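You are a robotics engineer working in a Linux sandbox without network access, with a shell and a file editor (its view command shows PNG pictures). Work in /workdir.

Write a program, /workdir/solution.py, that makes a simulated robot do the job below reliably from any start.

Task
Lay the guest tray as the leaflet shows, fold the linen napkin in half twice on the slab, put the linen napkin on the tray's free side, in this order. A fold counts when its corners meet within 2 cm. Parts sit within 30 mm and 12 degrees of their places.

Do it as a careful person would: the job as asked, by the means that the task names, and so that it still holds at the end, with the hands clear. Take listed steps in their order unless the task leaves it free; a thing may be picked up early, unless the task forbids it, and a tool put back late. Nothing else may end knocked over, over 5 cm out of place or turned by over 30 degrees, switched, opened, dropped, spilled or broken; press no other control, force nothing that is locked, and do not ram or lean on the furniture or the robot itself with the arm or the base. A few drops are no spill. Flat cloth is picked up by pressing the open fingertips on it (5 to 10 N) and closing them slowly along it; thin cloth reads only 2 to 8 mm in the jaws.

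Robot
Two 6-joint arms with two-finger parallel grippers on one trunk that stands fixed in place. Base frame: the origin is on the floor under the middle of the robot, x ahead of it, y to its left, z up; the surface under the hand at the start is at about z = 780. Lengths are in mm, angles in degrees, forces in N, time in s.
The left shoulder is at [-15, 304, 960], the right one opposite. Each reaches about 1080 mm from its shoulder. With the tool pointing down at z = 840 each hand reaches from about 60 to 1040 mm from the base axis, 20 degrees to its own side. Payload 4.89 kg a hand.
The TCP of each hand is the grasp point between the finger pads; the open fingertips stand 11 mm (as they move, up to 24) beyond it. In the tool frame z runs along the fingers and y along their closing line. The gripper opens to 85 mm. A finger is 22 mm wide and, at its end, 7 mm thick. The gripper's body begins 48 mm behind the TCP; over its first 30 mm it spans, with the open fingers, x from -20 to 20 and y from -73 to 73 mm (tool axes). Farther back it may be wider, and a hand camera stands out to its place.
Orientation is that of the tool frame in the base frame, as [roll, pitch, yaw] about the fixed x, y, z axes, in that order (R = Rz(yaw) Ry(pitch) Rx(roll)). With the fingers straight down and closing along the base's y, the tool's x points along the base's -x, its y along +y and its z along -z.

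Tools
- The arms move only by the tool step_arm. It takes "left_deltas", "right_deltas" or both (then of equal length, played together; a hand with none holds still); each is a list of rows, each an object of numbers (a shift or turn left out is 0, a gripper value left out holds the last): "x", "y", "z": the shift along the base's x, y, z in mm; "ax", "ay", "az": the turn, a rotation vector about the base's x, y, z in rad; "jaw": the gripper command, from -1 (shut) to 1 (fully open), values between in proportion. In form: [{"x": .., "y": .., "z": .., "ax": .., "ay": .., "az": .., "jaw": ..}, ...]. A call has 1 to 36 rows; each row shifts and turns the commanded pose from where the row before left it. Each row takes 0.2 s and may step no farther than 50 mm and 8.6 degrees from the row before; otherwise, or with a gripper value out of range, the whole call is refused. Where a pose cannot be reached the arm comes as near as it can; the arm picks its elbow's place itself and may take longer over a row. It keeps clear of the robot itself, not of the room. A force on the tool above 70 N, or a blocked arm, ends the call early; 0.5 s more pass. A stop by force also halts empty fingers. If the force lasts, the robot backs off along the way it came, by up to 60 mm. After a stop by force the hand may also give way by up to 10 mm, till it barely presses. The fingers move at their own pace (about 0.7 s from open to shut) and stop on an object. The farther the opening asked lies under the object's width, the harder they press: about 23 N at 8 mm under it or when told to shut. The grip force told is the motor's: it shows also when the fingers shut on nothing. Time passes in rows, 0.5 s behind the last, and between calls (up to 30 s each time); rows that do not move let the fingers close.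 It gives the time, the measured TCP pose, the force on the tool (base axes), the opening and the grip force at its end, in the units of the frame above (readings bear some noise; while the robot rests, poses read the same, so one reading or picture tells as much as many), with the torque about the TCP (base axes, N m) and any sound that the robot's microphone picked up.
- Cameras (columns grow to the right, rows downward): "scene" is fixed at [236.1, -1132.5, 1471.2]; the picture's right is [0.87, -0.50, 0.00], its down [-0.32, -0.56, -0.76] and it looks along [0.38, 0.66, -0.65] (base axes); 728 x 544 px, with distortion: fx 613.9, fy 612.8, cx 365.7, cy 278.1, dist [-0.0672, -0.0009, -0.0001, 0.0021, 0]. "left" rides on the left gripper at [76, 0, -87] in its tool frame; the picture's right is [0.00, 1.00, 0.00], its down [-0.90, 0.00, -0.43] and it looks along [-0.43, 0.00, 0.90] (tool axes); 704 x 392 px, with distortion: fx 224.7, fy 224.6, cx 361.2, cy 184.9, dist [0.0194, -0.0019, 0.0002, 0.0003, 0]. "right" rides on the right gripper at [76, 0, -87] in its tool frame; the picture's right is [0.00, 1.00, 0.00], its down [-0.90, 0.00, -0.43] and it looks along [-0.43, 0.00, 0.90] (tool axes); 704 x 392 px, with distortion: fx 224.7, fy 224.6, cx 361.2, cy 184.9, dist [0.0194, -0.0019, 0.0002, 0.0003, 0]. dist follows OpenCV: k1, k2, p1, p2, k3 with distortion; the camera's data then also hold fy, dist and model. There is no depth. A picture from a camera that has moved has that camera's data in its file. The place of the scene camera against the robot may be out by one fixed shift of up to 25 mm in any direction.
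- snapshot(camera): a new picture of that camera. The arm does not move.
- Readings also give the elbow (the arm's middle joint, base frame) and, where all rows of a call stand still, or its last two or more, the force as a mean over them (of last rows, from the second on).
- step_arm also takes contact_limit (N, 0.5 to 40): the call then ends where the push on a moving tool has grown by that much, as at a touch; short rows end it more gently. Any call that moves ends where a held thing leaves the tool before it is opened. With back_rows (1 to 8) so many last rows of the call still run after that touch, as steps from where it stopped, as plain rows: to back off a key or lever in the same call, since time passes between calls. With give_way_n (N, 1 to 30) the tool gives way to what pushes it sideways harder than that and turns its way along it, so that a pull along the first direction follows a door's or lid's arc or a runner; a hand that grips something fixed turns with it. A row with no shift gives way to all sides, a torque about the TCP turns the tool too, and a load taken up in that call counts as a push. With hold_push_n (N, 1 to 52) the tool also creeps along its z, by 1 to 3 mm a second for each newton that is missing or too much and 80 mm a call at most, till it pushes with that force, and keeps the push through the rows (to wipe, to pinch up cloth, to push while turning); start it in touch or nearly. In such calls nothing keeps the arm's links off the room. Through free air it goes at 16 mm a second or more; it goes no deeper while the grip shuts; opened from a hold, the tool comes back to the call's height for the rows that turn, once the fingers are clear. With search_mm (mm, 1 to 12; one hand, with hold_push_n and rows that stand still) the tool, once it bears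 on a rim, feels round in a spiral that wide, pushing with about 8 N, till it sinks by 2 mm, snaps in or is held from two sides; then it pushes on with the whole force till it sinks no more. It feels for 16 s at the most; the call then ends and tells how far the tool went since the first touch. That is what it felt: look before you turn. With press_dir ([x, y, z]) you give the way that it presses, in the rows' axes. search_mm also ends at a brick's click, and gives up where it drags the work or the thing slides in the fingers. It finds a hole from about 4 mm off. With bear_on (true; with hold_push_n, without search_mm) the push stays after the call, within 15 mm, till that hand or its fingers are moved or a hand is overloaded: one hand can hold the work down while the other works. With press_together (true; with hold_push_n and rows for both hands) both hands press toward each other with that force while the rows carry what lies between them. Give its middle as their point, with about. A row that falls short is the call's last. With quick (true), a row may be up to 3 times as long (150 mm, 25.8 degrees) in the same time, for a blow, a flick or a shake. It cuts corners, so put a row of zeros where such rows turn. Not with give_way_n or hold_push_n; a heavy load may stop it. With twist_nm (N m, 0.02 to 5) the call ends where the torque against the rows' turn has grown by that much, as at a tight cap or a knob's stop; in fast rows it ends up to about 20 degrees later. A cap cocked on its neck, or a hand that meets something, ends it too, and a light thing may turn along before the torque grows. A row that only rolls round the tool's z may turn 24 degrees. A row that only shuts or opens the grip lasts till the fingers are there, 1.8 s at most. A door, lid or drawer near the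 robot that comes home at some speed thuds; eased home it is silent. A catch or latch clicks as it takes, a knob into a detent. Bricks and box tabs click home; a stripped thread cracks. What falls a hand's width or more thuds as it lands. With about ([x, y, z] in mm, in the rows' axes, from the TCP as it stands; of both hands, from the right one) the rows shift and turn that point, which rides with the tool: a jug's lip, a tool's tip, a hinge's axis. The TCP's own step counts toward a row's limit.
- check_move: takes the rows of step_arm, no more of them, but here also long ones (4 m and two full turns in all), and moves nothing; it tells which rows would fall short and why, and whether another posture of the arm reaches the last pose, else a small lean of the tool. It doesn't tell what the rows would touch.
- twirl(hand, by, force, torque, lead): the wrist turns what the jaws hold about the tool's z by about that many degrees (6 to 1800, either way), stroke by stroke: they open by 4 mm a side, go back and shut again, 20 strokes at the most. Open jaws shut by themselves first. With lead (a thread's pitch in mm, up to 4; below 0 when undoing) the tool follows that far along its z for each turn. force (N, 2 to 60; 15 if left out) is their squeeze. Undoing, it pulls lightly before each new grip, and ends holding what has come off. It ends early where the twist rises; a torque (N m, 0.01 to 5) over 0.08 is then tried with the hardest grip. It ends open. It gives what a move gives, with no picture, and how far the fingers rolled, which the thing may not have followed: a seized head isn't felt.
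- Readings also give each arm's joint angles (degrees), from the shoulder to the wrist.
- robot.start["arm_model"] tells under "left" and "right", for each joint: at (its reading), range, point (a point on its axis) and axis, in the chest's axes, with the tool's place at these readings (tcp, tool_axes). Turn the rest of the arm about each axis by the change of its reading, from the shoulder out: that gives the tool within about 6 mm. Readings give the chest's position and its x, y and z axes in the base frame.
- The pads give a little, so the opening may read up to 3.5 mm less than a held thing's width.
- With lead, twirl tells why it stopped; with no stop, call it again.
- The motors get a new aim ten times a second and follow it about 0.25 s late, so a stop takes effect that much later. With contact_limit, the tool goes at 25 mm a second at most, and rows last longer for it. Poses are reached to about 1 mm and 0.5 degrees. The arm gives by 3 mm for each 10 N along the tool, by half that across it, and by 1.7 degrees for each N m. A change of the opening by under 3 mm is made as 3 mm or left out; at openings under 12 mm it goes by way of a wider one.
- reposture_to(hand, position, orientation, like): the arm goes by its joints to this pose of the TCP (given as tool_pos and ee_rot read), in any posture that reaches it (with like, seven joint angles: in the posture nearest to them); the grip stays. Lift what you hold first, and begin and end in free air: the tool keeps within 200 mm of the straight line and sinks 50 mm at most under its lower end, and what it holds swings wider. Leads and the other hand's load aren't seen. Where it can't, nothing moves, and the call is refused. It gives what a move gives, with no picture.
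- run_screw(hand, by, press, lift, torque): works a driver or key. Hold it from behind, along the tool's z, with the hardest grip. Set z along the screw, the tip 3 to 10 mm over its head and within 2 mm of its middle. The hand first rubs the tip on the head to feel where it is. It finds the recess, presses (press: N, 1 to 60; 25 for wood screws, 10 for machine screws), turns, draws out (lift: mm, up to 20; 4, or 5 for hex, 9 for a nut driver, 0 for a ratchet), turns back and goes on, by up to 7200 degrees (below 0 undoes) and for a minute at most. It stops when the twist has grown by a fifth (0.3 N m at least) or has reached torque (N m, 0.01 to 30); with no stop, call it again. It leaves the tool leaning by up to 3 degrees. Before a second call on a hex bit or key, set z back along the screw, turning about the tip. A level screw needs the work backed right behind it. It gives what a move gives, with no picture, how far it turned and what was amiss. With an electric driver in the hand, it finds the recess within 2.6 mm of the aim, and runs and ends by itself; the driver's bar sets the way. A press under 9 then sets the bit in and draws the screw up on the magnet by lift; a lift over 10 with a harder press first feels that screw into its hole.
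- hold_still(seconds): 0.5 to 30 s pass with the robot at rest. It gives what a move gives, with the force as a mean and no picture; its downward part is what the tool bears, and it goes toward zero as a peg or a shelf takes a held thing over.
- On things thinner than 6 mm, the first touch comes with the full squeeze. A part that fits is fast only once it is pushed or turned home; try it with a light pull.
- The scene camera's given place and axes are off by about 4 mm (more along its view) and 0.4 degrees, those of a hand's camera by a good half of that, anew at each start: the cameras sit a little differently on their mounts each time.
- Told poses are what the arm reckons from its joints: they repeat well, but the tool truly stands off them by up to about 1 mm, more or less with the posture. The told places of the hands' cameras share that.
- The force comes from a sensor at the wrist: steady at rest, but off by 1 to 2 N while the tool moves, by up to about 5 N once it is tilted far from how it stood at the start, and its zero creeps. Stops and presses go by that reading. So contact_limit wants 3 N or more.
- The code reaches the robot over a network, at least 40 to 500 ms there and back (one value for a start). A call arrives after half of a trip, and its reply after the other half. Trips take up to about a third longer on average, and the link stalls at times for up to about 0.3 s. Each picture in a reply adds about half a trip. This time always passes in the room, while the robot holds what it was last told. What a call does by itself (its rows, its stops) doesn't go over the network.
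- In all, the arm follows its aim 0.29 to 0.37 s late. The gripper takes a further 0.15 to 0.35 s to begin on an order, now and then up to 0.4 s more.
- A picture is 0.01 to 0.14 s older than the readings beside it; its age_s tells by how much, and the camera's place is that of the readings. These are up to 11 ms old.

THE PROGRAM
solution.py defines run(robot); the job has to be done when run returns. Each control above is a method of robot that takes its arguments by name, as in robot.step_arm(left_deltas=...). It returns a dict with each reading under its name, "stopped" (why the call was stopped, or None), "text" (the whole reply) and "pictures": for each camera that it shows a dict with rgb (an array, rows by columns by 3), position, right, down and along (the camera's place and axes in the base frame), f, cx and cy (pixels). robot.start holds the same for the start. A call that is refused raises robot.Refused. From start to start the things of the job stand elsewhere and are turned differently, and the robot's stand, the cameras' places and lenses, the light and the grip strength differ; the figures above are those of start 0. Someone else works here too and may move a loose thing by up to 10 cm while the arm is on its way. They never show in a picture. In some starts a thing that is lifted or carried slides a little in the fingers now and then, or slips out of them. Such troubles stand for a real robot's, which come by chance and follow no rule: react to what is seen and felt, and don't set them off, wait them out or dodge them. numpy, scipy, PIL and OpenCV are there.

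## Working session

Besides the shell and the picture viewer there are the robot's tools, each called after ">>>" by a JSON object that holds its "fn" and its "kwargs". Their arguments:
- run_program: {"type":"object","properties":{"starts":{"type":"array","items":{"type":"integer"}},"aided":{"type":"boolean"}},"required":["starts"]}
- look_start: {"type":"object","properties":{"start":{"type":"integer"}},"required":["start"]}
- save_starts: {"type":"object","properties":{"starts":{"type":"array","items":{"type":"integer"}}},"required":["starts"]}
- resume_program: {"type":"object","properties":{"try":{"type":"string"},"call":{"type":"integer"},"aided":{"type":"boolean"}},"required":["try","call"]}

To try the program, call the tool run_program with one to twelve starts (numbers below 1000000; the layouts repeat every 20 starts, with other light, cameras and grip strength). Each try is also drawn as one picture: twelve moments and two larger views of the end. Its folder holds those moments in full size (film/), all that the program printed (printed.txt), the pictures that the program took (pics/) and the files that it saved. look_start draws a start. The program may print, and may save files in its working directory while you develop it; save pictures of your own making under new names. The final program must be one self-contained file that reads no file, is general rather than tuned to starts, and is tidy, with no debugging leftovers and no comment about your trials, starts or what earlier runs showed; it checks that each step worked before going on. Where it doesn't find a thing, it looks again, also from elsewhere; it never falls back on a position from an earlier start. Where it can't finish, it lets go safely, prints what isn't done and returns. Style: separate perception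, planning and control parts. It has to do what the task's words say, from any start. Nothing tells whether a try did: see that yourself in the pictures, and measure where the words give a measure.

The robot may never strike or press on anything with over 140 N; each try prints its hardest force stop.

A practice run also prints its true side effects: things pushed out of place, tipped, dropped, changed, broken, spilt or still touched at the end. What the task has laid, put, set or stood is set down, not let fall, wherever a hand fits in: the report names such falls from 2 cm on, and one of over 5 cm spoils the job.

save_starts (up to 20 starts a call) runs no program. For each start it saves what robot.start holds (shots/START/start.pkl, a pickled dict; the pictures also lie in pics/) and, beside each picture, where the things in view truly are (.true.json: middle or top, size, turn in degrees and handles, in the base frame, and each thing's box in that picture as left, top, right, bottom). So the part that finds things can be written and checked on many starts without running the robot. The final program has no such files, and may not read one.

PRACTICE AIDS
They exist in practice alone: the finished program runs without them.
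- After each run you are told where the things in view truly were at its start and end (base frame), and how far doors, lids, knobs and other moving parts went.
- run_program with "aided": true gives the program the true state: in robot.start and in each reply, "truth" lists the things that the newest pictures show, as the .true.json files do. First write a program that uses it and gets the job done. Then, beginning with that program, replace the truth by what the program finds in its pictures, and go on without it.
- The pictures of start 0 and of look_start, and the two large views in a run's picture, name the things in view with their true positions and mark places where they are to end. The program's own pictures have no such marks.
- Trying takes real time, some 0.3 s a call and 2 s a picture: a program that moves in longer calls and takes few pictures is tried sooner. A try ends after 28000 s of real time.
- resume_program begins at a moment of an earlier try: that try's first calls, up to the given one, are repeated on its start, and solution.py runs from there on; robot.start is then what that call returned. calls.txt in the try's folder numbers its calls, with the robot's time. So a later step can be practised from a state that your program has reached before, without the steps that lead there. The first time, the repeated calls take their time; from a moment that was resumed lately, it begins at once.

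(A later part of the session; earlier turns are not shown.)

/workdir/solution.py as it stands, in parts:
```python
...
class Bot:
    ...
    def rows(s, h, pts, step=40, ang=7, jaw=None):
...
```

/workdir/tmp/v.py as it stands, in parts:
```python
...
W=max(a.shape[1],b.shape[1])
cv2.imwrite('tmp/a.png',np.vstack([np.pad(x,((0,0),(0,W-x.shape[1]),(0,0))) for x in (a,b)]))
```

>>> {"fn": "run_program", "kwargs": {"starts": [3], "aided": true}}

```text
start 3: the program ran to its end; ended at 138 s after 66 calls; force stops 2, the hardest at 91 N; side effects: none; picture: runs/005_start3/film.png
truly, at the start (base frame, mm): guest tray middle [500.0, -210.0, 792.0], turned -90.0 degrees; teacup middle [754.0, -524.0, 811.0], turned -20.0 degrees; teacup middle [637.0, 139.0, 811.0], turned -175.0 degrees; creamer middle [724.0, -338.0, 813.0], turned -72.0 degrees; tea saucer middle [464.0, 150.0, 791.0], turned -92.0 degrees; wrapped tea cake middle [693.0, -261.0, 791.0], turned -104.0 degrees; wrapped rice cake middle [705.0, -176.0, 791.0], turned -112.0 degrees; linen napkin middle [424.0, -621.0, 797.0], its own corners [[438.0, -617.0, 781.0], [397.0, -699.0, 781.0], [471.0, -711.0, 781.0], [480.0, -490.0, 781.0]], 34% lying open; slab top [820.0, -100.0, 780.0], turned -90.0 degrees; tray's free side top [452.0, -125.0, 782.0], turned -90.0 degrees; leaflet middle [881.0, -160.0, 913.0], turned -88.0 degrees; tower post middle [580.0, -840.0, 894.0], turned -90.0 degrees
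truly, at the end (base frame, mm): guest tray middle [500.0, -210.0, 792.0], turned -90.0 degrees; teacup middle [575.0, -228.0, 814.0], turned 93.0 degrees; teacup middle [698.0, 60.0, 810.0], turned -160.0 degrees; creamer middle [593.0, -342.0, 816.0], turned -90.0 degrees; tea saucer middle [463.0, 150.0, 791.0], turned -92.0 degrees; wrapped tea cake middle [572.0, -47.0, 802.0], turned -90.0 degrees; wrapped rice cake middle [524.0, 70.0, 791.0], turned -96.0 degrees; linen napkin middle [424.0, -621.0, 797.0], its own corners [[438.0, -617.0, 781.0], [397.0, -699.0, 781.0], [471.0, -711.0, 781.0], [480.0, -490.0, 781.0]], 34% lying open; slab top [820.0, -100.0, 780.0], turned -90.0 degrees; tray's free side top [452.0, -125.0, 782.0], turned -90.0 degrees; tower post middle [580.0, -840.0, 894.0], turned -90.0 degrees; tower post middle [580.0, -895.0, 894.0], turned -90.0 degrees; filter stone middle [470.0, -870.0, 799.0], turned -90.0 degrees; tank lid middle [385.0, -915.0, 796.0], turned -90.0 degrees; leaf chamber middle [580.0, -965.0, 828.0], turned -90.0 degrees; parts block middle [580.0, -950.0, 797.0], turned -90.0 degrees
cake [694.0, -262.0, 870.0] -104.0 0 [859.0, 881.0]
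STOPPED stopped in row 15 (left hand): the force on the tool passed its limit at 78 N (the readings are from after the stop) (hand on the other arm); the commanded pose is now the measured one
over 109.1 [572.5, -45.8, 877.1] [171.8, -0.5, 178.3] F [2.1, -0.2, -1.5] w 39.9 28.7
    wrapped tea cake [573.0, -43.0, 859.0] -92.0 8 [845.0, 873.0]
STOPPED stopped in row 4 (right hand): the force on the tool changed by as much as was asked (hand on the other arm); the commanded pose now lies on the row's line, as far along as the tool got
down 110.6 [571.2, -44.8, 876.1] [171.4, -0.4, 178.5] F [1.5, -0.5, -0.5] w 39.9 28.4
    wrapped tea cake [571.0, -42.0, 858.0] -92.0 9 [844.0, 872.0]
open 112.2 [571.1, -44.8, 876.4] [171.4, -0.3, 178.5] F [1.8, -0.2, -0.7] w 52.1 0.0
    wrapped tea cake [572.0, -47.0, 802.0] -90.0 29 [783.0, 822.0]
STOPPED stopped in row 7 (left hand): the force on the tool passed its limit at 91 N (the readings are from after the stop) (hand on the other arm); the commanded pose is now the measured one
away 114.2 [548.5, -5.6, 874.2] [169.8, 0.5, -174.2] F [3.1, -1.7, -0.9] w 52.1 0.1
    wrapped tea cake [572.0, -47.0, 802.0] -90.0 29 [783.0, 822.0]
at 119.8 [705.1, -176.0, 807.2] [-179.7, -0.3, 158.0] F [-0.4, 0.5, 0.5] w 56.1 0.0
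    wrapped rice cake [705.0, -176.0, 791.0] -112.0 0 [780.0, 802.0]
shut 121.9 [705.1, -176.1, 807.4] [-179.7, -0.3, 158.0] F [-0.7, -0.1, 0.7] w 39.9 28.4
    wrapped rice cake [704.0, -176.0, 791.0] -112.0 0 [780.0, 802.0]
lift 124.2 [704.8, -176.0, 888.3] [179.8, -0.1, 158.0] F [0.4, -0.4, -0.7] w 39.9 28.4
    wrapped rice cake [704.0, -175.0, 872.0] -112.0 1 [860.0, 883.0]
over 128.4 [527.2, 66.4, 908.0] [178.9, -2.4, 175.4] F [10.1, -4.8, -0.2] w 39.9 28.4
    wrapped rice cake [526.0, 67.0, 891.0] -95.0 2 [879.0, 903.0]
STOPPED stopped in row 5 (right hand): the force on the tool changed by as much as was asked (hand on the other arm); the commanded pose now lies on the row's line, as far along as the tool got
down 130.1 [525.3, 69.4, 905.6] [178.8, -2.3, 175.8] F [0.1, 0.3, -0.6] w 39.9 28.5
    wrapped rice cake [524.0, 70.0, 889.0] -94.0 2 [877.0, 901.0]
open 131.4 [525.6, 69.1, 905.6] [178.8, -2.4, 175.8] F [1.1, 0.2, -0.5] w 52.1 0.1
    wrapped rice cake [524.0, 70.0, 791.0] -96.0 0 [780.0, 802.0]
away 132.8 [519.2, 79.0, 913.3] [179.5, -1.2, -179.5] F [8.3, -3.3, -1.3] w 52.1 0.1
    wrapped rice cake [524.0, 70.0, 791.0] -96.0 0 [780.0, 802.0]
```

```bash
cd /workdir; head -70 runs/005_start3/printed.txt | cut -c1-200
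```

```text
at 10.5 [654.0, 97.8, 845.8] [-179.8, -0.3, -174.8] F [-0.7, 0.4, 0.5] w 26.4 0.1
    teacup [702.0, 54.0, 812.0] -167.0 30 [747.0, 876.0]
shut 11.9 [654.3, 97.4, 845.3] [-179.8, -0.3, -174.8] F [0.3, 0.3, -0.2] w 0.0 23.6
    teacup [698.0, 59.0, 811.0] -161.0 42 [738.0, 883.0]
lift 15.1 [654.2, 98.0, 924.5] [179.8, 0.1, -174.8] F [-0.6, 0.0, -1.7] w 0.0 23.6
    teacup [698.0, 60.0, 810.0] -160.0 44 [737.0, 884.0]
over 21.0 [541.7, -114.1, 856.5] [-180.0, -0.1, 89.8] F [0.7, 0.2, -0.2] w 0.0 23.3
    teacup [698.0, 60.0, 810.0] -160.0 44 [737.0, 884.0]
down 23.8 [541.8, -113.0, 842.3] [179.9, -0.1, 89.8] F [-0.7, 0.2, 0.1] w 0.0 23.3
    teacup [698.0, 60.0, 810.0] -160.0 44 [737.0, 884.0]
open 25.6 [541.8, -113.0, 842.4] [179.9, -0.1, 90.3] F [-0.6, 0.3, 0.7] w 20.1 0.1
    teacup [698.0, 60.0, 810.0] -160.0 44 [737.0, 884.0]
away 27.2 [541.7, -113.0, 900.4] [-179.8, 0.2, 89.8] F [-0.3, 0.4, -0.5] w 20.1 0.0
    teacup [698.0, 60.0, 810.0] -160.0 44 [737.0, 884.0]
at 32.8 [756.3, -479.1, 845.0] [179.9, 0.0, 160.0] F [0.0, -0.3, -0.1] w 26.1 0.1
    teacup [754.0, -524.0, 811.0] -20.0 0 [780.0, 843.0]
shut 34.4 [756.2, -480.8, 847.5] [-178.9, 0.0, 159.9] F [-2.6, -2.8, 4.6] w 7.6 29.2
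    teacup [755.0, -522.0, 812.0] -20.0 3 [779.0, 846.0]
lift 36.6 [756.3, -476.9, 922.4] [179.0, 0.1, 160.0] F [-0.1, 0.3, -2.2] w 6.3 28.6
    teacup [756.0, -516.0, 883.0] -19.0 9 [845.0, 921.0]
over 43.1 [542.4, -239.8, 857.5] [-179.9, 0.0, -90.1] F [0.3, -0.1, -0.4] w 6.3 29.0
    teacup [579.0, -228.0, 817.0] 92.0 8 [779.0, 854.0]
STOPPED stopped in row 3 (right hand): the force on the tool changed by as much as was asked; the commanded pose now lies on the row's line, as far along as the tool got
down 44.4 [542.2, -239.7, 857.1] [-179.9, 0.0, -90.1] F [0.0, 0.4, -1.4] w 6.3 28.4
    teacup [579.0, -227.0, 817.0] 92.0 8 [779.0, 854.0]
open 45.8 [542.2, -239.7, 857.1] [-179.9, 0.1, -90.1] F [-0.3, 0.1, -0.8] w 20.1 0.2
    teacup [576.0, -228.0, 815.0] 93.0 2 [782.0, 848.0]
away 47.3 [542.4, -241.2, 899.8] [-179.9, 0.1, -90.1] F [-0.1, 0.1, -0.7] w 20.1 0.0
    teacup [575.0, -228.0, 814.0] 93.0 0 [783.0, 846.0]
at 52.3 [723.8, -337.7, 828.7] [-179.6, 0.0, -122.3] F [-1.1, -0.1, 0.3] w 71.0 0.1
    creamer [724.0, -338.0, 813.0] -72.0 0 [780.0, 846.0]
shut 54.4 [723.8, -337.7, 828.9] [-179.7, 0.0, -122.2] F [0.1, -0.5, 2.3] w 53.1 28.5
    creamer [724.0, -338.0, 813.0] -72.0 0 [780.0, 847.0]
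lift 56.0 [724.0, -338.2, 867.3] [-180.0, 0.1, -121.8] F [-0.2, -0.2, -1.2] w 53.1 28.6
    creamer [724.0, -338.0, 852.0] -72.0 0 [818.0, 885.0]
over 58.9 [589.0, -336.2, 840.5] [179.9, 0.0, -140.0] F [-0.6, 0.5, -0.2] w 53.1 28.0
    creamer [589.0, -337.0, 825.0] -90.0 0 [792.0, 858.0]
STOPPED stopped in row 9 (right hand): the force on the tool changed by as much as was asked; the commanded pose now lies on the row's line, as far along as the tool got
down 61.3 [589.5, -336.5, 831.6] [179.9, 0.1, -139.9] F [-0.4, -0.4, -0.1] w 53.1 28.6
    creamer [590.0, -337.0, 816.0] -90.0 0 [783.0, 850.0]
open 62.7 [589.4, -336.4, 831.5] [-179.6, 0.1, -139.9] F [-0.2, -0.2, -0.1] w 64.4 0.1
    creamer [593.0, -341.0, 817.0] -90.0 3 [782.0, 853.0]
away 64.3 [588.6, -335.5, 900.4] [-180.0, 0.1, -139.9] F [-0.2, 0.2, 0.2] w 64.4 0.1
    creamer [593.0, -342.0, 816.0] -90.0 0 [783.0, 849.0]
at 75.7 [464.2, 281.3, 949.8] [134.2, 13.1, 30.8] F [0.7, 1.4, 0.3] w 22.4 0.1
    tea saucer [464.0, 150.0, 791.0] -92.0 0 [780.0, 803.0]
shut 77.1 [464.1, 281.4, 949.8] [134.2, 13.1, 30.8] F [0.4, 1.3, 0.5] w 0.0 20.7
    tea saucer [464.0, 150.0, 791.0] -92.0 0 [780.0, 803.0]
lift 78.1 [464.9, 279.5, 947.4] [134.2, 13.1, 30.7] F [0.7, 0.9, -0.1] w 0.0 20.5
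    tea saucer [464.0, 150.0, 791.0] -92.0 0 [780.0, 803.0]
over 85.0 [446.3, -217.9, 828.4] [130.0, -0.1, -0.1] F [0.3, 0.7, 0.2] w 0.0 21.0
    tea saucer [464.0, 150.0, 791.0] -92.0 0 [780.0, 803.0]
down 88.0 [447.5, -217.6, 812.6] [130.0, -0.1, -0.1] F [0.5, 0.9, 0.2] w 0.0 20.9
    tea saucer [464.0, 150.0, 791.0] -92.0 0 [780.0, 803.0]
open 89.7 [447.5, -217.6, 812.6] [130.0, -0.1, -0.1] F [0.4, 1.1, 0.3] w 22.1 0.1
    tea saucer [464.0, 150.0, 791.0] -92.0 0 [780.0, 803.0]
away 91.7 [447.2, -201.8, 899.7] [130.0, -0.1, -0.1] F [0.7, 1.6, -1.2] w 22.1 0.1
    tea saucer [464.0, 150.0, 791.0] -92.0 0 [780.0, 803.0]
at 100.9 [692.8, -261.1, 808.9] [179.9, 0.1, 165.8] F [-0.9, 0.1, 1.0] w 56.4 0.0
    wrapped tea cake [693.0, -261.0, 791.0] -104.0 0 [780.0, 802.0]
shut 103.0 [692.8, -261.0, 809.0] [179.9, 0.1, 165.8] F [-0.8, 0.3, 0.4] w 39.9 28.6
    wrapped tea cake [693.0, -261.0, 791.0] -104.0 0 [780.0, 802.0]
lift 105.2 [693.1, -261.4, 887.8] [179.9, 0.1, 165.8] F [-0.2, -0.4, -0.4] w 39.9 28.8
    wrapped tea cake [694.0, -262.0, 870.0] -104.0 0 [859.0, 881.0]
STOPPED stopped in row 15 (left hand): the force on the tool passed its limit at 78 N (the readings are from after the stop) (hand on the other arm); the commanded pose is now the measured one
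over 109.1 [572.5, -45.8, 877.1] [171.8, -0.5, 178.3] F [2.1, -0.2, -1.5] w 39.9 28.7
    wrapped tea cake [573.0, -43.0, 859.0] -92.0 8 [845.0, 873.0]
STOPPED stopped in row 4 (right hand): the force on the tool changed by as much as was asked (hand on the other arm); the commanded pose now lies on the row's line, as far along as the tool got
down 110.6 [571.2, -44.8, 876.1] [171.4, -0.4, 178.5] F [1.5, -0.5, -0.5] w 39.9 28.4
    wrapped tea cake [571.0, -42.0, 858.0] -92.0 9 [844.0, 872.0]
```

View /workdir/runs/005_start3/film.png

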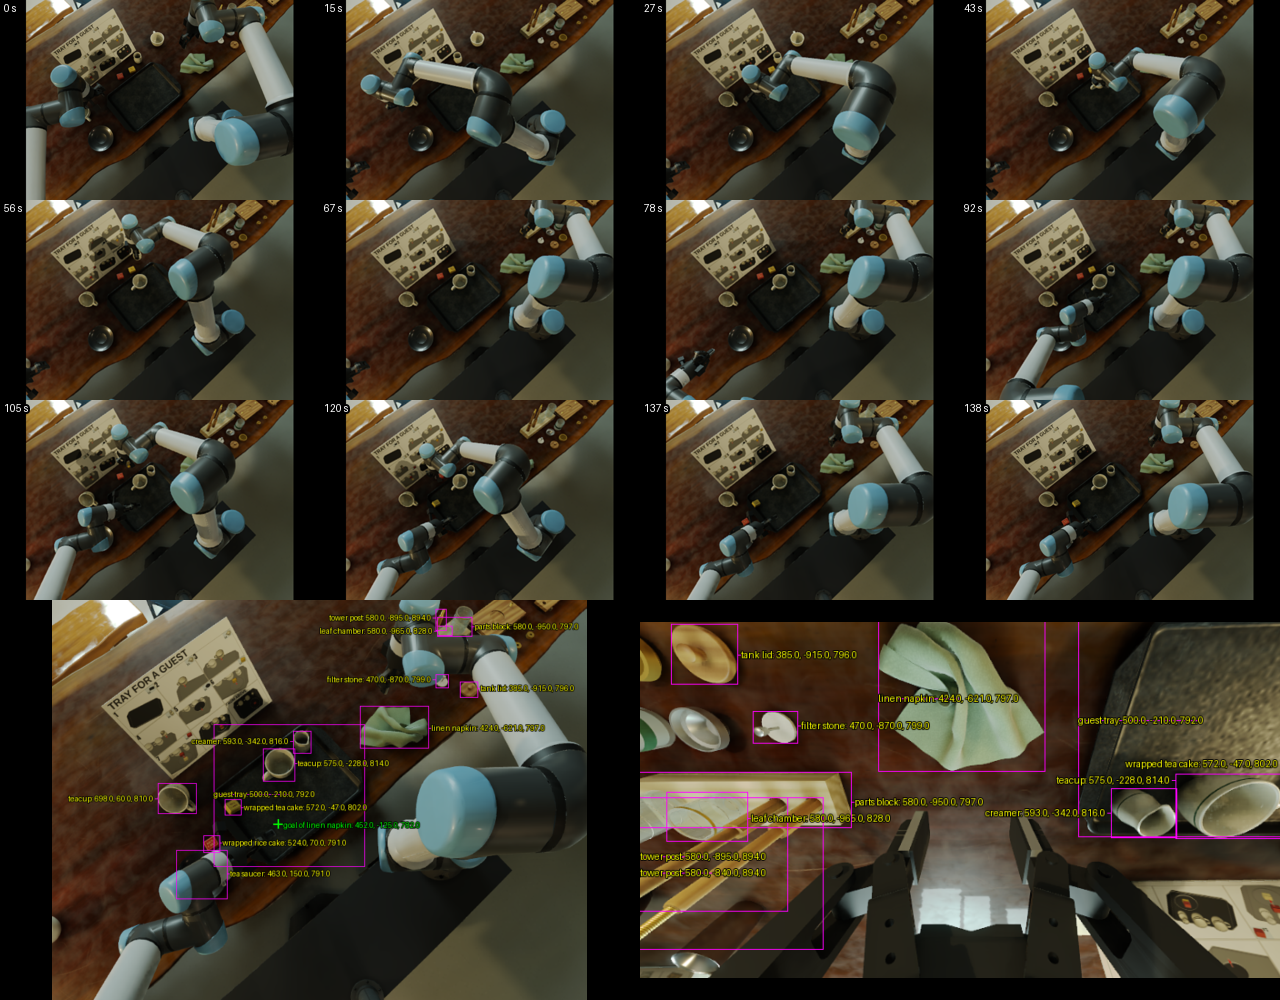

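```bash
cd /workdir
cat > dev/base1.py <<'EOF'
import time, pickle
import numpy as np, cv2
from scipy.spatial.transform import Rotation as Rot

DOWN = np.diag([-1.0, 1.0, -1.0])
UP = np.array([0, 0, 1.0])
CAM = np.array([76., 0, -87])
def ext(w): return np.sqrt(57.5**2 - (w / 2 - 5.5)**2) - 33
def jaw(w): return float(np.clip(w / 42.5 - 1, -1, 1))
def wrap(a, m=360): return (a + m / 2) % m - m / 2
def d2(a): return np.array([np.cos(np.radians(a)), np.sin(np.radians(a))])
def ang(v): return np.degrees(np.arctan2(v[1], v[0]))
def P(xy, z, yaw=0, lean=(0, 0)): return np.array([xy[0], xy[1], z, yaw, lean[0], lean[1]], float)
def rot(p): return Rot.from_rotvec(np.radians([p[5], -p[4], 0])).as_matrix() @ Rot.from_euler('z', p[3], degrees=True).as_matrix() @ DOWN
def up(p, dz): return p + np.array([0, 0, dz, 0, 0, 0.])
def atz(p, z): return np.r_[p[:2], z, p[3:]]
def thing(T, name): return [t for t in T if t['name'] == name]

class Bot:
    def __init__(s, robot):
        s.r = robot; s.last = robot.start; s.n = 0; s.cmd = {}
        for h in ('left', 'right'): s.cmd[h] = s.meas(h)
    def meas(s, h):
        R = Rot.from_euler('xyz', s.last[h + '_ee_rot'], degrees=True).as_matrix()
        z = R[:, 2]; t = np.degrees(np.arccos(np.clip(-z[2], -1, 1)))
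        lean = t * z[:2] / max(np.linalg.norm(z[:2]), 1e-9)
        Y = rot(P((0, 0), 0, 0, lean)).T @ R
        yaw = -ang(Y[:2, 0])
        j = s.last[h + '_joint angles']
        guess = (j[0] - j[6]) * (1 if h == 'right' else -1)
        return np.r_[s.last[h + '_tool_pos'], guess + wrap(yaw - guess), lean]
    def F(s, h): return np.array(s.last.get(h + '_mean force', s.last[h + '_ft_force']))
    def move(s, paths, step=40, turn=8, jaws=None, **k):
        hands = list(paths); cur = {h: s.cmd[h] for h in hands}; rows = {h: [] for h in hands}
        steps = np.broadcast_to(step, len(paths[hands[0]]))
        for i, st in enumerate(steps):
            n = 1
            for h in hands:
                d = paths[h][i] - cur[h]
                n = max(n, np.linalg.norm(d[:3]) / st, np.linalg.norm(d[3:]) / turn)
            n = int(np.ceil(n - 1e-6))
            for h in hands:
                a, b = cur[h], paths[h][i]
                for j in range(n):
                    p, q = a + (b - a) * j / n, a + (b - a) * (j + 1) / n
                    rows[h].append(dict(zip(('x', 'y', 'z', 'ax', 'ay', 'az'), map(float, np.r_[q[:3] - p[:3], Rot.from_matrix(rot(q) @ rot(p).T).as_rotvec()]))))
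                cur[h] = b
        for h, w in (jaws or {}).items(): rows[h][0]['jaw'] = jaw(w)
        for i in range(0, len(rows[hands[0]]), 36):
            s.last = s.r.step_arm(**{h + '_deltas': rows[h][i:i + 36] for h in hands}, **k)
            if s.last['stopped']:
                if 'as was asked' not in s.last['stopped']: print('STOPPED', s.last['stopped'])
                for h in hands: s.cmd[h] = s.meas(h)
                return False
        for h in hands:
            s.cmd[h] = cur[h]
            e = s.meas(h) - cur[h]
            if np.linalg.norm(e[:3]) > 6 or np.linalg.norm(e[3:]) > 4:
                print('SHORT', h, e.round(1), [l for l in s.last['text'].split('\n') if not l.startswith(('left_', 'right_', 'chest', 'clock'))])
                s.cmd[h] = s.meas(h)
        return True
    def go(s, h, *pts, w=None, **k): return s.move({h: pts}, jaws=None if w is None else {h: w}, **k)
    def grip(s, **ws):
        s.last = s.r.step_arm(**{h + '_deltas': [{'jaw': jaw(w)}] for h, w in ws.items()})
    def snap(s, cam, tag=''):
        r = s.r.snapshot(camera=cam)
        p = r['pictures'][cam]
        s.n += 1
        pickle.dump((p, r.get('truth'), {k: v for k, v in s.last.items() if k.startswith(cam)}), open(f'p{s.n:03d}_{cam}_{tag}.pkl', 'wb'))
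        return p, r.get('truth')
    def st(s, h, tag):
        print(tag, s.last['clock'], s.meas(h).round(1), 'F', s.F(h), 'w', s.last[h + '_width'], s.last[h + '_grip_force'])
    def over(s, xy, height, yaw=0, ahead=0.15):
        return P(np.array(xy[:2]) + d2(yaw) * (76 - ahead * height), 780 + height - 87, yaw)
EOF
cat > dev/e3.py <<'EOF'
def cur(b, name, near):
    return min(thing(b.last['truth'], name), key=lambda t: np.linalg.norm(np.array(t['centre'][:2]) - near[:2]))
def show(b, name, near):
    t = cur(b, name, near)
    print('      ', name, t['centre'], t['yaw'], t['tilt'], t['foot_top_z'])
def carry(b, h, t, plan, w0, w1, lift, back=0):
    name = t['name']; hi = 895
    while True:
        p0, p1 = plan(t)
        bk0 = np.r_[-rot(p0)[:, 2] * back, 0, 0, 0]; bk1 = np.r_[-rot(p1)[:, 2] * back, 0, 0, 0]
        b.go(h, atz(b.cmd[h], max(hi + 20, b.cmd[h][2])), atz(p0 + bk0, hi + 20), atz(p0 + bk0, hi), w=w0)
        b.snap(h, 'pre_' + name.replace(' ', '_'))
        t2 = cur(b, name, np.array(t['centre']))
        if np.linalg.norm(np.subtract(t2['centre'], t['centre'])) < 3: break
        print('MOVED', t2); t = t2
    b.go(h, up(p0 + bk0, 0 if back else 10), p0, step=[25, 8])
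    b.st(h, 'at'); show(b, name, p0)
    b.grip(**{h: 0})
    b.st(h, 'shut'); show(b, name, p0)
    b.go(h, up(p0, lift), step=20)
    b.st(h, 'lift'); show(b, name, p0)
    b.go(h, up(p1, lift), up(p1, 8), step=30)
    b.go(h, up(p1, -8), step=2, contact_limit=4)
    b.st(h, 'down'); show(b, name, p1)
    b.grip(**{h: w1})
    b.go(h, b.cmd[h] + bk1, atz(p1 + bk1, hi), step=25)
    b.st(h, 'away'); show(b, name, p1)
    return cur(b, name, p1)
def run(robot):
    b = Bot(robot)
    T = robot.start['truth']
    tr = thing(T, 'guest tray')[0]
    ty = wrap(tr['yaw'] + 90, 180)
    def at(u, v): return np.array(tr['centre'][:2]) + d2(ty - 90) * u + d2(ty) * v
    PL, PR = P((400, 450), 1050), P((400, -550), 1050)
    b.move({'left': [PL], 'right': [b.over((600, -600), 450, -90, 0.2)]})
    b.snap('right', 'survey')
    for y in (-300, 0):
        b.go('right', b.over((600, y), 450, -90, 0.2)); b.snap('right', 'survey')
    b.go('right', b.over(tr['centre'], 400)); b.snap('right', 'tray')
    T = b.last['truth']
    cups = sorted(thing(T, 'teacup'), key=lambda t: -t['centre'][1])
    for c, u in zip(cups, (-97, 31)):
        def plan(c):
            c0 = np.array(c['centre'][:2]) - 13.5 * d2(c['yaw'])
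            turn = wrap(ty + 90 - c['yaw']); y1 = ty + (90 if turn > 0 else -90); side = ty + 180
            return P(c0 + 45 * d2(side - turn), 845, y1 - turn, -7 * d2(side - turn)), P(at(u, 85) + 45 * d2(side), 848, y1, -7 * d2(side))
        carry(b, 'right', c, plan, 26, 20, 75)
    def plan(c):
        turn = wrap(ty - 90 - c['yaw'])
        return P(c['centre'], 828, ty + 40 - turn), P(at(126, 89), 831, ty + 40)
    carry(b, 'right', thing(T, 'creamer')[0], plan, 70, 64, 40)
    b.go('right', atz(b.cmd['right'], 950), PR)
    def plan(c):
        p = P((0, 75), 799, 0, (0, -50)); R = rot(p)
        p[:3] += R[:, 2] * (13 - 24) - R[:, 1] * 5
        return p + np.r_[c['centre'][:2], 0, 0, 0, 0], p + np.r_[at(88, -53), 8, 0, 0, 0]
    s = carry(b, 'left', thing(T, 'tea saucer')[0], plan, 22, 22, 50, back=22)
    b.go('left', atz(b.cmd['left'], 950), PL)
    b.go('right', b.over(s['centre'], 220)); b.snap('right', 'saucer')
    for name, z in (('wrapped tea cake', 6), ('wrapped rice cake', 28)):
        def plan(c):
            turn = wrap(ty - 90 - c['yaw'])
            return P(c['centre'], 808, ty - turn), P(s['centre'], 808 + z, ty)
        carry(b, 'right', thing(T, name)[0], plan, 56, 52, 70)
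    b.go('right', b.over(tr['centre'], 350)); b.snap('right', 'tray')
    print('last call done')
EOF
cat dev/base1.py dev/e3.py > solution.py
```

```text
(no output)
```

>>> {"fn": "run_program", "kwargs": {"starts": [3,1,8], "aided": true}}

```text
start 3: the program ran to its end; ended at 127 s after 68 calls; force stops 0; side effects: none; picture: runs/006_start3/film.png
truly, at the start (base frame, mm): guest tray middle [500.0, -210.0, 792.0], turned -90.0 degrees; teacup middle [754.0, -524.0, 811.0], turned -20.0 degrees; teacup middle [637.0, 139.0, 811.0], turned -175.0 degrees; creamer middle [724.0, -338.0, 813.0], turned -72.0 degrees; tea saucer middle [464.0, 150.0, 791.0], turned -92.0 degrees; wrapped tea cake middle [693.0, -261.0, 791.0], turned -104.0 degrees; wrapped rice cake middle [705.0, -176.0, 791.0], turned -112.0 degrees; linen napkin middle [424.0, -621.0, 797.0], its own corners [[438.0, -617.0, 781.0], [397.0, -699.0, 781.0], [471.0, -711.0, 781.0], [480.0, -490.0, 781.0]], 34% lying open; slab top [820.0, -100.0, 780.0], turned -90.0 degrees; tray's free side top [452.0, -125.0, 782.0], turned -90.0 degrees; leaflet middle [881.0, -160.0, 913.0], turned -88.0 degrees; tower post middle [580.0, -840.0, 894.0], turned -90.0 degrees
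truly, at the end (base frame, mm): guest tray middle [500.0, -210.0, 792.0], turned -90.0 degrees; teacup middle [581.0, -229.0, 814.0], turned 91.0 degrees; teacup middle [581.0, -101.0, 814.0], turned 90.0 degrees; creamer middle [593.0, -341.0, 816.0], turned -91.0 degrees; tea saucer middle [447.0, -299.0, 794.0], turned -93.0 degrees; wrapped tea cake middle [447.0, -299.0, 800.0], turned -90.0 degrees; wrapped rice cake middle [446.0, -298.0, 822.0], turned -90.0 degrees; linen napkin middle [424.0, -621.0, 797.0], its own corners [[438.0, -617.0, 781.0], [397.0, -699.0, 781.0], [471.0, -711.0, 781.0], [480.0, -490.0, 781.0]], 34% lying open; slab top [820.0, -100.0, 780.0], turned -90.0 degrees; tray's free side top [452.0, -125.0, 782.0], turned -90.0 degrees; large cup middle [639.0, 608.0, 814.0], turned 58.0 degrees; leaflet middle [881.0, -160.0, 913.0], turned -88.0 degrees
hut 73.3 [ 4.639e+02  2.298e+02  8.095e+02  1.000e-01  1.000e-01 -5.000e+01] F [ 0.34  0.86 -0.18] w 6.9 28.9
       tea saucer [464.0, 149.0, 792.0] -92.0 0 [780.0, 803.0]
lift 74.7 [ 4.636e+02  2.301e+02  8.596e+02 -0.000e+00  1.000e-01 -4.960e+01] F [ 0.4  0.9 -2.6] w 6.3 28.7
       tea saucer [463.0, 151.0, 833.0] -92.0 8 [810.0, 855.0]
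down 81.5 [ 4.475e+02 -2.177e+02  8.117e+02  0.000e+00 -1.000e-01 -5.070e+01] F [0.5 0.5 1.2] w 6.9 28.5
       tea saucer [447.0, -298.0, 794.0] -93.0 0 [783.0, 806.0]
away 84.5 [ 4.466e+02 -2.016e+02  8.950e+02  0.000e+00  2.000e-01 -4.970e+01] F [ 0.3  0.5 -0.4] w 22.1 0.2
       tea saucer [447.0, -299.0, 794.0] -93.0 0 [783.0, 806.0]
at 96.6 [ 6.926e+02 -2.611e+02  8.085e+02 -1.380e+01 -0.000e+00  4.000e-01] F [0.2 0.2 0.3] w 56.4 0.0
       wrapped tea cake [693.0, -261.0, 791.0] -104.0 0 [780.0, 802.0]
shut 98.2 [ 6.925e+02 -2.611e+02  8.085e+02 -1.380e+01 -0.000e+00  4.000e-01] F [-0.06  0.24  0.42] w 39.9 28.9
       wrapped tea cake [693.0, -261.0, 791.0] -104.0 0 [780.0, 802.0]
lift 99.8 [ 6.925e+02 -2.612e+02  8.781e+02 -1.380e+01 -1.000e-01  0.000e+00] F [ 0.2 -0.1 -0.6] w 39.9 29.1
       wrapped tea cake [693.0, -261.0, 861.0] -104.0 0 [850.0, 872.0]
down 104.8 [ 4.468e+02 -2.993e+02  8.169e+02  2.000e-01  1.000e-01  3.000e-01] F [0.8 0.1 0.1] w 39.9 28.8
       wrapped tea cake [447.0, -299.0, 800.0] -90.0 0 [789.0, 811.0]
away 108.0 [ 4.471e+02 -2.987e+02  8.950e+02  2.000e-01 -2.000e-01 -1.000e-01] F [ 0.  -0.1 -0.4] w 52.1 0.0
       wrapped tea cake [447.0, -299.0, 800.0] -90.0 0 [789.0, 811.0]
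at 113.1 [ 7.054e+02 -1.753e+02  8.080e+02 -2.180e+01 -2.000e-01 -2.000e-01] F [-0.5  0.1 -0.2] w 56.1 0.1
       wrapped rice cake [705.0, -176.0, 791.0] -112.0 0 [780.0, 802.0]
shut 115.2 [ 7.054e+02 -1.753e+02  8.082e+02 -2.180e+01 -2.000e-01 -2.000e-01] F [-0.59  0.04  0.01] w 39.9 29.2
       wrapped rice cake [705.0, -175.0, 791.0] -112.0 0 [780.0, 802.0]
lift 116.8 [ 7.045e+02 -1.752e+02  8.781e+02 -2.180e+01 -2.000e-01 -2.000e-01] F [-0.2  0.3 -1.6] w 39.9 28.3
       wrapped rice cake [704.0, -175.0, 861.0] -112.0 0 [850.0, 872.0]
down 122.0 [ 4.465e+02 -2.979e+02  8.389e+02  1.000e-01 -1.000e-01 -4.000e-01] F [ 0.1 -0.1  0. ] w 39.9 29.0
       wrapped rice cake [446.0, -298.0, 822.0] -90.0 0 [811.0, 833.0]
away 125.0 [ 4.472e+02 -2.998e+02  8.950e+02  1.000e-01 -0.000e+00  2.000e-01] F [-0.1 -0.5 -0.5] w 52.1 0.1
       wrapped rice cake [446.0, -298.0, 822.0] -90.0 0 [811.0, 833.0]
last call done

start 1: the program ran to its end; ended at 146 s after 70 calls; force stops 0; side effects: none; picture: runs/006_start1/film.png
truly, at the start (base frame, mm): guest tray middle [400.0, -260.0, 792.0], turned -90.0 degrees; teacup middle [610.0, -557.0, 811.0], turned 80.0 degrees; teacup middle [548.0, 42.0, 811.0], turned 100.0 degrees; creamer middle [621.0, -401.0, 813.0], turned -82.0 degrees; tea saucer middle [361.0, 76.0, 791.0], turned -130.0 degrees; wrapped tea cake middle [595.0, -328.0, 791.0], turned -93.0 degrees; wrapped rice cake middle [603.0, -183.0, 791.0], turned -99.0 degrees; linen napkin middle [341.0, -626.0, 797.0], its own corners [[355.0, -608.0, 781.0], [284.0, -697.0, 781.0], [418.0, -725.0, 781.0], [394.0, -507.0, 781.0]], 34% lying open; slab top [720.0, -150.0, 780.0], turned -90.0 degrees; tray's free side top [352.0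, -175.0, 782.0], turned -90.0 degrees; tower post middle [480.0, -890.0, 894.0], turned -90.0 degrees; tower post middle [480.0, -945.0, 894.0], turned -90.0 degrees; filter stone middle [370.0, -920.0, 799.0], turned -90.0 degrees
truly, at the end (base frame, mm): guest tray middle [400.0, -260.0, 792.0], turned -90.0 degrees; teacup middle [482.0, -279.0, 814.0], turned 88.0 degrees; teacup middle [481.0, -150.0, 814.0], turned 90.0 degrees; creamer middle [489.0, -386.0, 816.0], turned -90.0 degrees; tea saucer middle [348.0, -349.0, 794.0], turned -129.0 degrees; wrapped tea cake middle [348.0, -348.0, 800.0], turned -90.0 degrees; wrapped rice cake middle [347.0, -349.0, 822.0], turned -90.0 degrees; linen napkin middle [341.0, -626.0, 797.0], its own corners [[355.0, -608.0, 781.0], [284.0, -697.0, 781.0], [418.0, -725.0, 781.0], [394.0, -507.0, 781.0]], 34% lying open; slab top [720.0, -150.0, 780.0], turned -90.0 degrees; tray's free side top [352.0, -175.0, 782.0], turned -90.0 degrees; large cup middle [539.0, 558.0, 814.0], turned 58.0 degrees; leaflet middle [813.0, -290.0, 913.0], turned -85.0 degrees
 [ 3.605e+02  1.559e+02  8.099e+02 -2.000e-01 -1.000e-01 -5.010e+01] F [-1.12 -1.81  0.11] w 5.1 20.6
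       tea saucer [361.0, 75.0, 792.0] -130.0 1 [780.0, 804.0]
lift 86.9 [ 3.598e+02  1.562e+02  8.608e+02 -2.000e-01 -2.000e-01 -4.980e+01] F [-0.8 -1.9 -2.5] w 5.1 20.2
       tea saucer [361.0, 76.0, 835.0] -130.0 8 [809.0, 860.0]
down 94.1 [ 3.466e+02 -2.682e+02  8.116e+02 -3.000e-01 -0.000e+00 -5.020e+01] F [-0.9 -1.7  1.1] w 5.1 19.8
       tea saucer [348.0, -349.0, 794.0] -129.0 0 [783.0, 806.0]
away 97.6 [ 3.473e+02 -2.511e+02  8.957e+02  5.000e-01  2.000e-01 -4.970e+01] F [-1.1 -2.4 -0.7] w 21.9 0.1
       tea saucer [348.0, -349.0, 794.0] -129.0 0 [783.0, 806.0]
at 111.2 [ 5.952e+02 -3.274e+02  8.085e+02 -2.800e+00  2.000e-01 -3.000e-01] F [-0.1  0.1  0.1] w 56.4 0.0
       wrapped tea cake [595.0, -328.0, 791.0] -93.0 0 [780.0, 802.0]
shut 113.5 [ 5.952e+02 -3.275e+02  8.080e+02 -2.800e+00  2.000e-01 -3.000e-01] F [-0.42  0.2   0.36] w 40.0 21.7
       wrapped tea cake [595.0, -328.0, 791.0] -93.0 0 [780.0, 802.0]
lift 115.4 [ 5.947e+02 -3.277e+02  8.783e+02 -2.800e+00  2.000e-01 -3.000e-01] F [-0.3  0.3 -0.6] w 40.0 22.0
       wrapped tea cake [594.0, -328.0, 861.0] -93.0 0 [850.0, 872.0]
down 120.8 [ 3.481e+02 -3.482e+02  8.165e+02 -0.000e+00  2.000e-01 -2.000e-01] F [-0.2 -0.2  0.5] w 40.0 21.4
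       wrapped tea cake [348.0, -348.0, 800.0] -90.0 0 [789.0, 811.0]
away 124.5 [ 3.480e+02 -3.493e+02  8.949e+02 -0.000e+00  1.000e-01 -1.000e-01] F [-0.1  0.  -0.3] w 52.1 0.0
       wrapped tea cake [348.0, -348.0, 800.0] -90.0 0 [789.0, 811.0]
at 130.2 [ 6.038e+02 -1.822e+02  8.077e+02 -8.800e+00 -3.000e-01  0.000e+00] F [-0.6  0.6  0.2] w 55.9 0.0
       wrapped rice cake [603.0, -183.0, 791.0] -99.0 0 [780.0, 802.0]
shut 132.4 [ 6.037e+02 -1.823e+02  8.080e+02 -8.700e+00 -2.000e-01  1.000e-01] F [-0.49  0.13  0.17] w 40.0 22.3
       wrapped rice cake [603.0, -182.0, 791.0] -99.0 0 [780.0, 802.0]
lift 134.2 [ 6.031e+02 -1.827e+02  8.776e+02 -8.800e+00 -3.000e-01  0.000e+00] F [-0.3  0.  -0.6] w 40.0 21.7
       wrapped rice cake [602.0, -182.0, 861.0] -99.0 0 [850.0, 872.0]
down 140.0 [ 3.482e+02 -3.492e+02  8.386e+02  1.000e-01 -1.000e-01 -0.000e+00] F [-0.1 -0.2  0.8] w 40.0 21.4
       wrapped rice cake [347.0, -349.0, 822.0] -90.0 0 [811.0, 833.0]
away 143.4 [ 3.478e+02 -3.483e+02  8.951e+02  1.000e-01  0.000e+00 -0.000e+00] F [-0.2 -0.1  0.2] w 52.1 0.1
       wrapped rice cake [347.0, -349.0, 822.0] -90.0 0 [811.0, 833.0]
last call done

start 8: the program ran to its end; ended at 145 s after 72 calls; force stops 0; side effects: none; picture: runs/006_start8/film.png
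truly, at the start (base frame, mm): guest tray middle [603.0, -409.0, 792.0], turned -90.0 degrees; teacup middle [859.0, -739.0, 811.0], turned -11.0 degrees; teacup middle [746.0, -103.0, 811.0], turned 82.0 degrees; creamer middle [811.0, -572.0, 813.0], turned -91.0 degrees; tea saucer middle [538.0, -57.0, 791.0], turned -152.0 degrees; wrapped tea cake middle [806.0, -428.0, 791.0], turned -65.0 degrees; wrapped rice cake middle [795.0, -322.0, 791.0], turned -83.0 degrees; linen napkin middle [552.0, -858.0, 795.0], its own corners [[554.0, -838.0, 781.0], [499.0, -932.0, 781.0], [666.0, -919.0, 781.0], [602.0, -734.0, 781.0]], 33% lying open; slab top [920.0, -300.0, 780.0], turned -90.0 degrees; tray's free side top [555.0, -324.0, 782.0], turned -90.0 degrees
truly, at the end (base frame, mm): guest tray middle [603.0, -409.0, 792.0], turned -90.0 degrees; teacup middle [684.0, -426.0, 814.0], turned 90.0 degrees; teacup middle [684.0, -298.0, 814.0], turned 92.0 degrees; creamer middle [696.0, -540.0, 816.0], turned -90.0 degrees; tea saucer middle [550.0, -498.0, 794.0], turned -152.0 degrees; wrapped tea cake middle [550.0, -498.0, 800.0], turned -90.0 degrees; wrapped rice cake middle [550.0, -498.0, 822.0], turned -90.0 degrees; linen napkin middle [552.0, -858.0, 795.0], its own corners [[554.0, -838.0, 781.0], [499.0, -932.0, 781.0], [666.0, -919.0, 781.0], [602.0, -734.0, 781.0]], 33% lying open; slab top [920.0, -300.0, 780.0], turned -90.0 degrees; tray's free side top [555.0, -324.0, 782.0], turned -90.0 degrees; leaflet middle [1005.0, -325.0, 913.0], turned -102.0 degrees
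ut 84.9 [ 5.377e+02  2.260e+01  8.101e+02  1.000e-01  0.000e+00 -5.000e+01] F [ 0.76 -0.45 -0.65] w 5.3 23.2
       tea saucer [538.0, -58.0, 792.0] -152.0 1 [779.0, 805.0]
lift 86.5 [ 5.372e+02  2.240e+01  8.608e+02  1.000e-01  1.000e-01 -4.980e+01] F [ 0.7 -0.8 -3.4] w 4.8 23.1
       tea saucer [537.0, -57.0, 835.0] -153.0 7 [810.0, 860.0]
down 93.6 [ 5.497e+02 -4.170e+02  8.120e+02  2.000e-01 -1.000e-01 -5.040e+01] F [ 0.4 -1.   1.1] w 5.3 23.2
       tea saucer [550.0, -498.0, 795.0] -152.0 1 [782.0, 808.0]
away 97.0 [ 5.498e+02 -3.999e+02  8.949e+02  0.000e+00  5.000e-01 -4.960e+01] F [ 0.7 -0.7 -1.1] w 22.1 0.0
       tea saucer [550.0, -498.0, 794.0] -152.0 0 [783.0, 806.0]
at 111.0 [ 8.063e+02 -4.277e+02  8.076e+02  2.500e+01  1.000e-01 -0.000e+00] F [0.3 0.3 0.3] w 56.4 0.0
       wrapped tea cake [806.0, -428.0, 791.0] -65.0 0 [780.0, 802.0]
shut 113.4 [ 8.063e+02 -4.276e+02  8.078e+02  2.500e+01  1.000e-01 -0.000e+00] F [0.26 0.12 0.52] w 40.0 24.7
       wrapped tea cake [806.0, -428.0, 791.0] -65.0 0 [780.0, 802.0]
lift 115.2 [ 8.061e+02 -4.275e+02  8.775e+02  2.500e+01  1.000e-01 -0.000e+00] F [-0.4  0.5 -0.9] w 40.0 24.8
       wrapped tea cake [805.0, -428.0, 861.0] -65.0 0 [850.0, 872.0]
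down 120.5 [ 5.504e+02 -4.980e+02  8.164e+02  0.000e+00  0.000e+00 -3.000e-01] F [0.2 0.3 0.8] w 40.0 24.9
       wrapped tea cake [550.0, -498.0, 800.0] -90.0 0 [789.0, 811.0]
away 124.0 [ 5.504e+02 -4.974e+02  8.949e+02  0.000e+00 -0.000e+00  1.000e-01] F [ 0.1  0.1 -0.2] w 52.0 0.0
       wrapped tea cake [550.0, -498.0, 800.0] -90.0 0 [789.0, 811.0]
at 129.6 [ 7.953e+02 -3.215e+02  8.074e+02  7.200e+00  1.000e-01  0.000e+00] F [ 0.6  0.4 -0.1] w 55.9 0.0
       wrapped rice cake [795.0, -322.0, 791.0] -83.0 0 [780.0, 802.0]
shut 131.8 [ 7.953e+02 -3.214e+02  8.075e+02  7.200e+00  1.000e-01  0.000e+00] F [ 0.25  0.4  -0.09] w 40.0 24.6
       wrapped rice cake [795.0, -322.0, 791.0] -83.0 0 [780.0, 802.0]
lift 133.6 [ 7.950e+02 -3.216e+02  8.778e+02  7.200e+00  1.000e-01  0.000e+00] F [ 0.   0.4 -0.7] w 40.0 24.7
       wrapped rice cake [795.0, -322.0, 861.0] -83.0 0 [850.0, 872.0]
down 139.2 [ 5.498e+02 -4.980e+02  8.382e+02  1.000e-01 -1.000e-01  2.000e-01] F [-0.2  0.5  0.9] w 40.0 24.7
       wrapped rice cake [550.0, -498.0, 822.0] -90.0 0 [811.0, 833.0]
away 142.8 [ 5.495e+02 -4.975e+02  8.948e+02  1.000e-01  1.000e-01  1.000e-01] F [ 0.5  0.3 -0.9] w 52.0 0.0
       wrapped rice cake [550.0, -498.0, 822.0] -90.0 0 [811.0, 833.0]
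last call done
```

```bash
cd /workdir; grep -aE "MOVED|SHORT|STOPPED" runs/006_*/printed.txt | cut -c1-250; ls -la --time-style=full-iso runs/006_start*/film.png; tail -2 runs/006_start3/calls.txt; head -8 runs/006_start3/printed.txt | cut -c1-200
```

```text
runs/006_start1/printed.txt:MOVED {'name': 'teacup', 'centre': [591.0, 73.0, 811.0], 'size': [117.0, 90.0, 63.0], 'yaw': 100.0, 'tilt': 0, 'foot_top_z': [780.0, 843.0], 'handles': [[582.0, 125.0, 819.0]]}
runs/006_start8/printed.txt:MOVED {'name': 'creamer', 'centre': [809.0, -631.0, 813.0], 'size': [54.0, 54.0, 66.0], 'yaw': -87.0, 'tilt': 0, 'foot_top_z': [780.0, 846.0]}
runs/006_start8/printed.txt:MOVED {'name': 'creamer', 'centre': [807.0, -668.0, 813.0], 'size': [54.0, 54.0, 66.0], 'yaw': -86.0, 'tilt': 0, 'foot_top_z': [780.0, 846.0]}
-rw-r--r-- 1 agent agent 1297007 1970-01-01 00:00:00.000000000 +0000 runs/006_start1/film.png
-rw-r--r-- 1 agent agent 1383122 1970-01-01 00:00:00.000000000 +0000 runs/006_start3/film.png
-rw-r--r-- 1 agent agent 1284731 1970-01-01 00:00:00.000000000 +0000 runs/006_start8/film.png
67 126.8 s step_arm
68 127.0 s snapshot
at 18.6 [ 6.540e+02  9.430e+01  8.448e+02  4.900e+00 -7.000e-01  7.100e+00] F [0.9 0.1 0.2] w 26.4 0.1
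       teacup [637.0, 139.0, 811.0] -175.0 0 [780.0, 843.0]
shut 20.0 [ 6.540e+02  9.450e+01  8.451e+02  4.900e+00 -7.000e-01  7.400e+00] F [0.98 0.93 0.89] w 6.3 28.1
       teacup [637.0, 135.0, 811.0] -176.0 0 [780.0, 843.0]
lift 21.6 [ 6.537e+02  9.450e+01  9.196e+02  4.900e+00 -7.000e-01  6.900e+00] F [ 1.  -0.2 -2.8] w 6.3 29.0
       teacup [637.0, 135.0, 885.0] -176.0 1 [853.0, 917.0]
down 27.4 [ 5.394e+02 -1.141e+02  8.492e+02 -9.000e+01  6.900e+00  1.000e-01] F [ 0.   0.3 -2. ] w 6.3 29.1
       teacup [582.0, -101.0, 815.0] 90.0 1 [782.0, 847.0]
```

```bash
cd /workdir
cat >> dev/base1.py <<'EOF'
np.set_printoptions(suppress=True, linewidth=200)
def nap(b): return thing(b.last['truth'], 'linen napkin')[0]
def nst(b, tag):
    try:
        n = nap(b); print(tag, b.last['clock'], 'corners', [[int(v) for v in c] for c in n['own_corners']], 'open', n['lies_open'], 'top', n['top_z'])
    except Exception as e: print(tag, 'no truth')
def pinch(b, grips, w=30, f=7):
    hs = list(grips)
    b.move({h: [atz(b.cmd[h], max(b.cmd[h][2], 880)), atz(grips[h], 880), atz(grips[h], 780 + ext(w) + 6)] for h in hs}, jaws={h: w for h in hs}, step=[40, 40, 20])
    for h in hs:
        ws = [w] * 4 + list(np.arange(w - 5, 10, -5)) + [0] * 3
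        b.last = b.r.step_arm(**{h + '_deltas': [{'jaw': jaw(x)} for x in ws]}, hold_push_n=f)
        b.cmd[h] = b.meas(h)
        b.st(h, 'pinched')
EOF
cat > dev/c1.py <<'EOF'
def run(robot):
    b = Bot(robot)
    b.go('right', b.over((424, -621), 260)); b.snap('right', 'heap')
    n = nap(b); nst(b, 'start')
    c = np.array(n['own_corners'][3][:2]); d = np.array(n['centre'][:2]) - c; d /= np.linalg.norm(d)
    g = P(c + d * 22, 0, wrap(ang(d), 180))
    pinch(b, {'right': g})
    print(b.last['text'].split('chest axes')[1])
    nst(b, 'pinched'); b.snap('right', 'pinched')
    b.go('right', atz(b.cmd['right'], 900), step=20); b.st('right', 'up'); b.snap('right', 'up'); nst(b, 'up')
    b.go('right', atz(b.cmd['right'], 1260), step=30); b.st('right', 'up'); nst(b, 'up')
    b.move({'right': [P((620, 130), 1260, 0)], 'left': [P((600, 450), 1100, -90, (0, -55))]})
    nst(b, 'over'); b.snap('left', 'hang'); nst(b, 'over'); b.snap('right', 'hang')
    b.go('left', P((400, 600), 1050))
    b.go('right', P((760, 150), 1200, 0), P((400, 150), 830, 0), step=25)
    nst(b, 'laid'); b.grip(right=40); b.go('right', P((400, 150), 950, 0), b.over((560, 150), 400)); b.snap('right', 'laid'); nst(b, 'laid')
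    b.snap('scene')
EOF
cat dev/base1.py dev/c1.py > solution.py
cat > dev/mont.py <<'EOF'
import pickle,glob,cv2,numpy as np,sys
# usage: mont.py rundir cols scale [indices]
fs=sorted(glob.glob(sys.argv[1]+'/p[0-9]*.pkl')); cols=int(sys.argv[2]); sc=float(sys.argv[3])
if len(sys.argv)>4: fs=[f for f in fs if int(f.split('/p')[-1][:3]) in eval(sys.argv[4])]
ims=[]
for f in fs:
    im=pickle.load(open(f,'rb'))[0]['rgb'][:,:,::-1]
    if im.shape[0]!=392: im=np.pad(cv2.resize(im,(525,392)),((0,0),(0,179),(0,0)))
    im=np.ascontiguousarray(cv2.resize((255*(im/255.)**0.8).astype(np.uint8),None,fx=sc,fy=sc,interpolation=cv2.INTER_AREA))
    cv2.putText(im,f.split('/')[-1][:-4],(4,14),0,0.45,(0,255,255)); ims.append(im)
while len(ims)%cols: ims.append(ims[0]*0)
cv2.imwrite('tmp/a.png',np.vstack([np.hstack(ims[i:i+cols]) for i in range(0,len(ims),cols)]))
EOF
```

```text
(no output)
```

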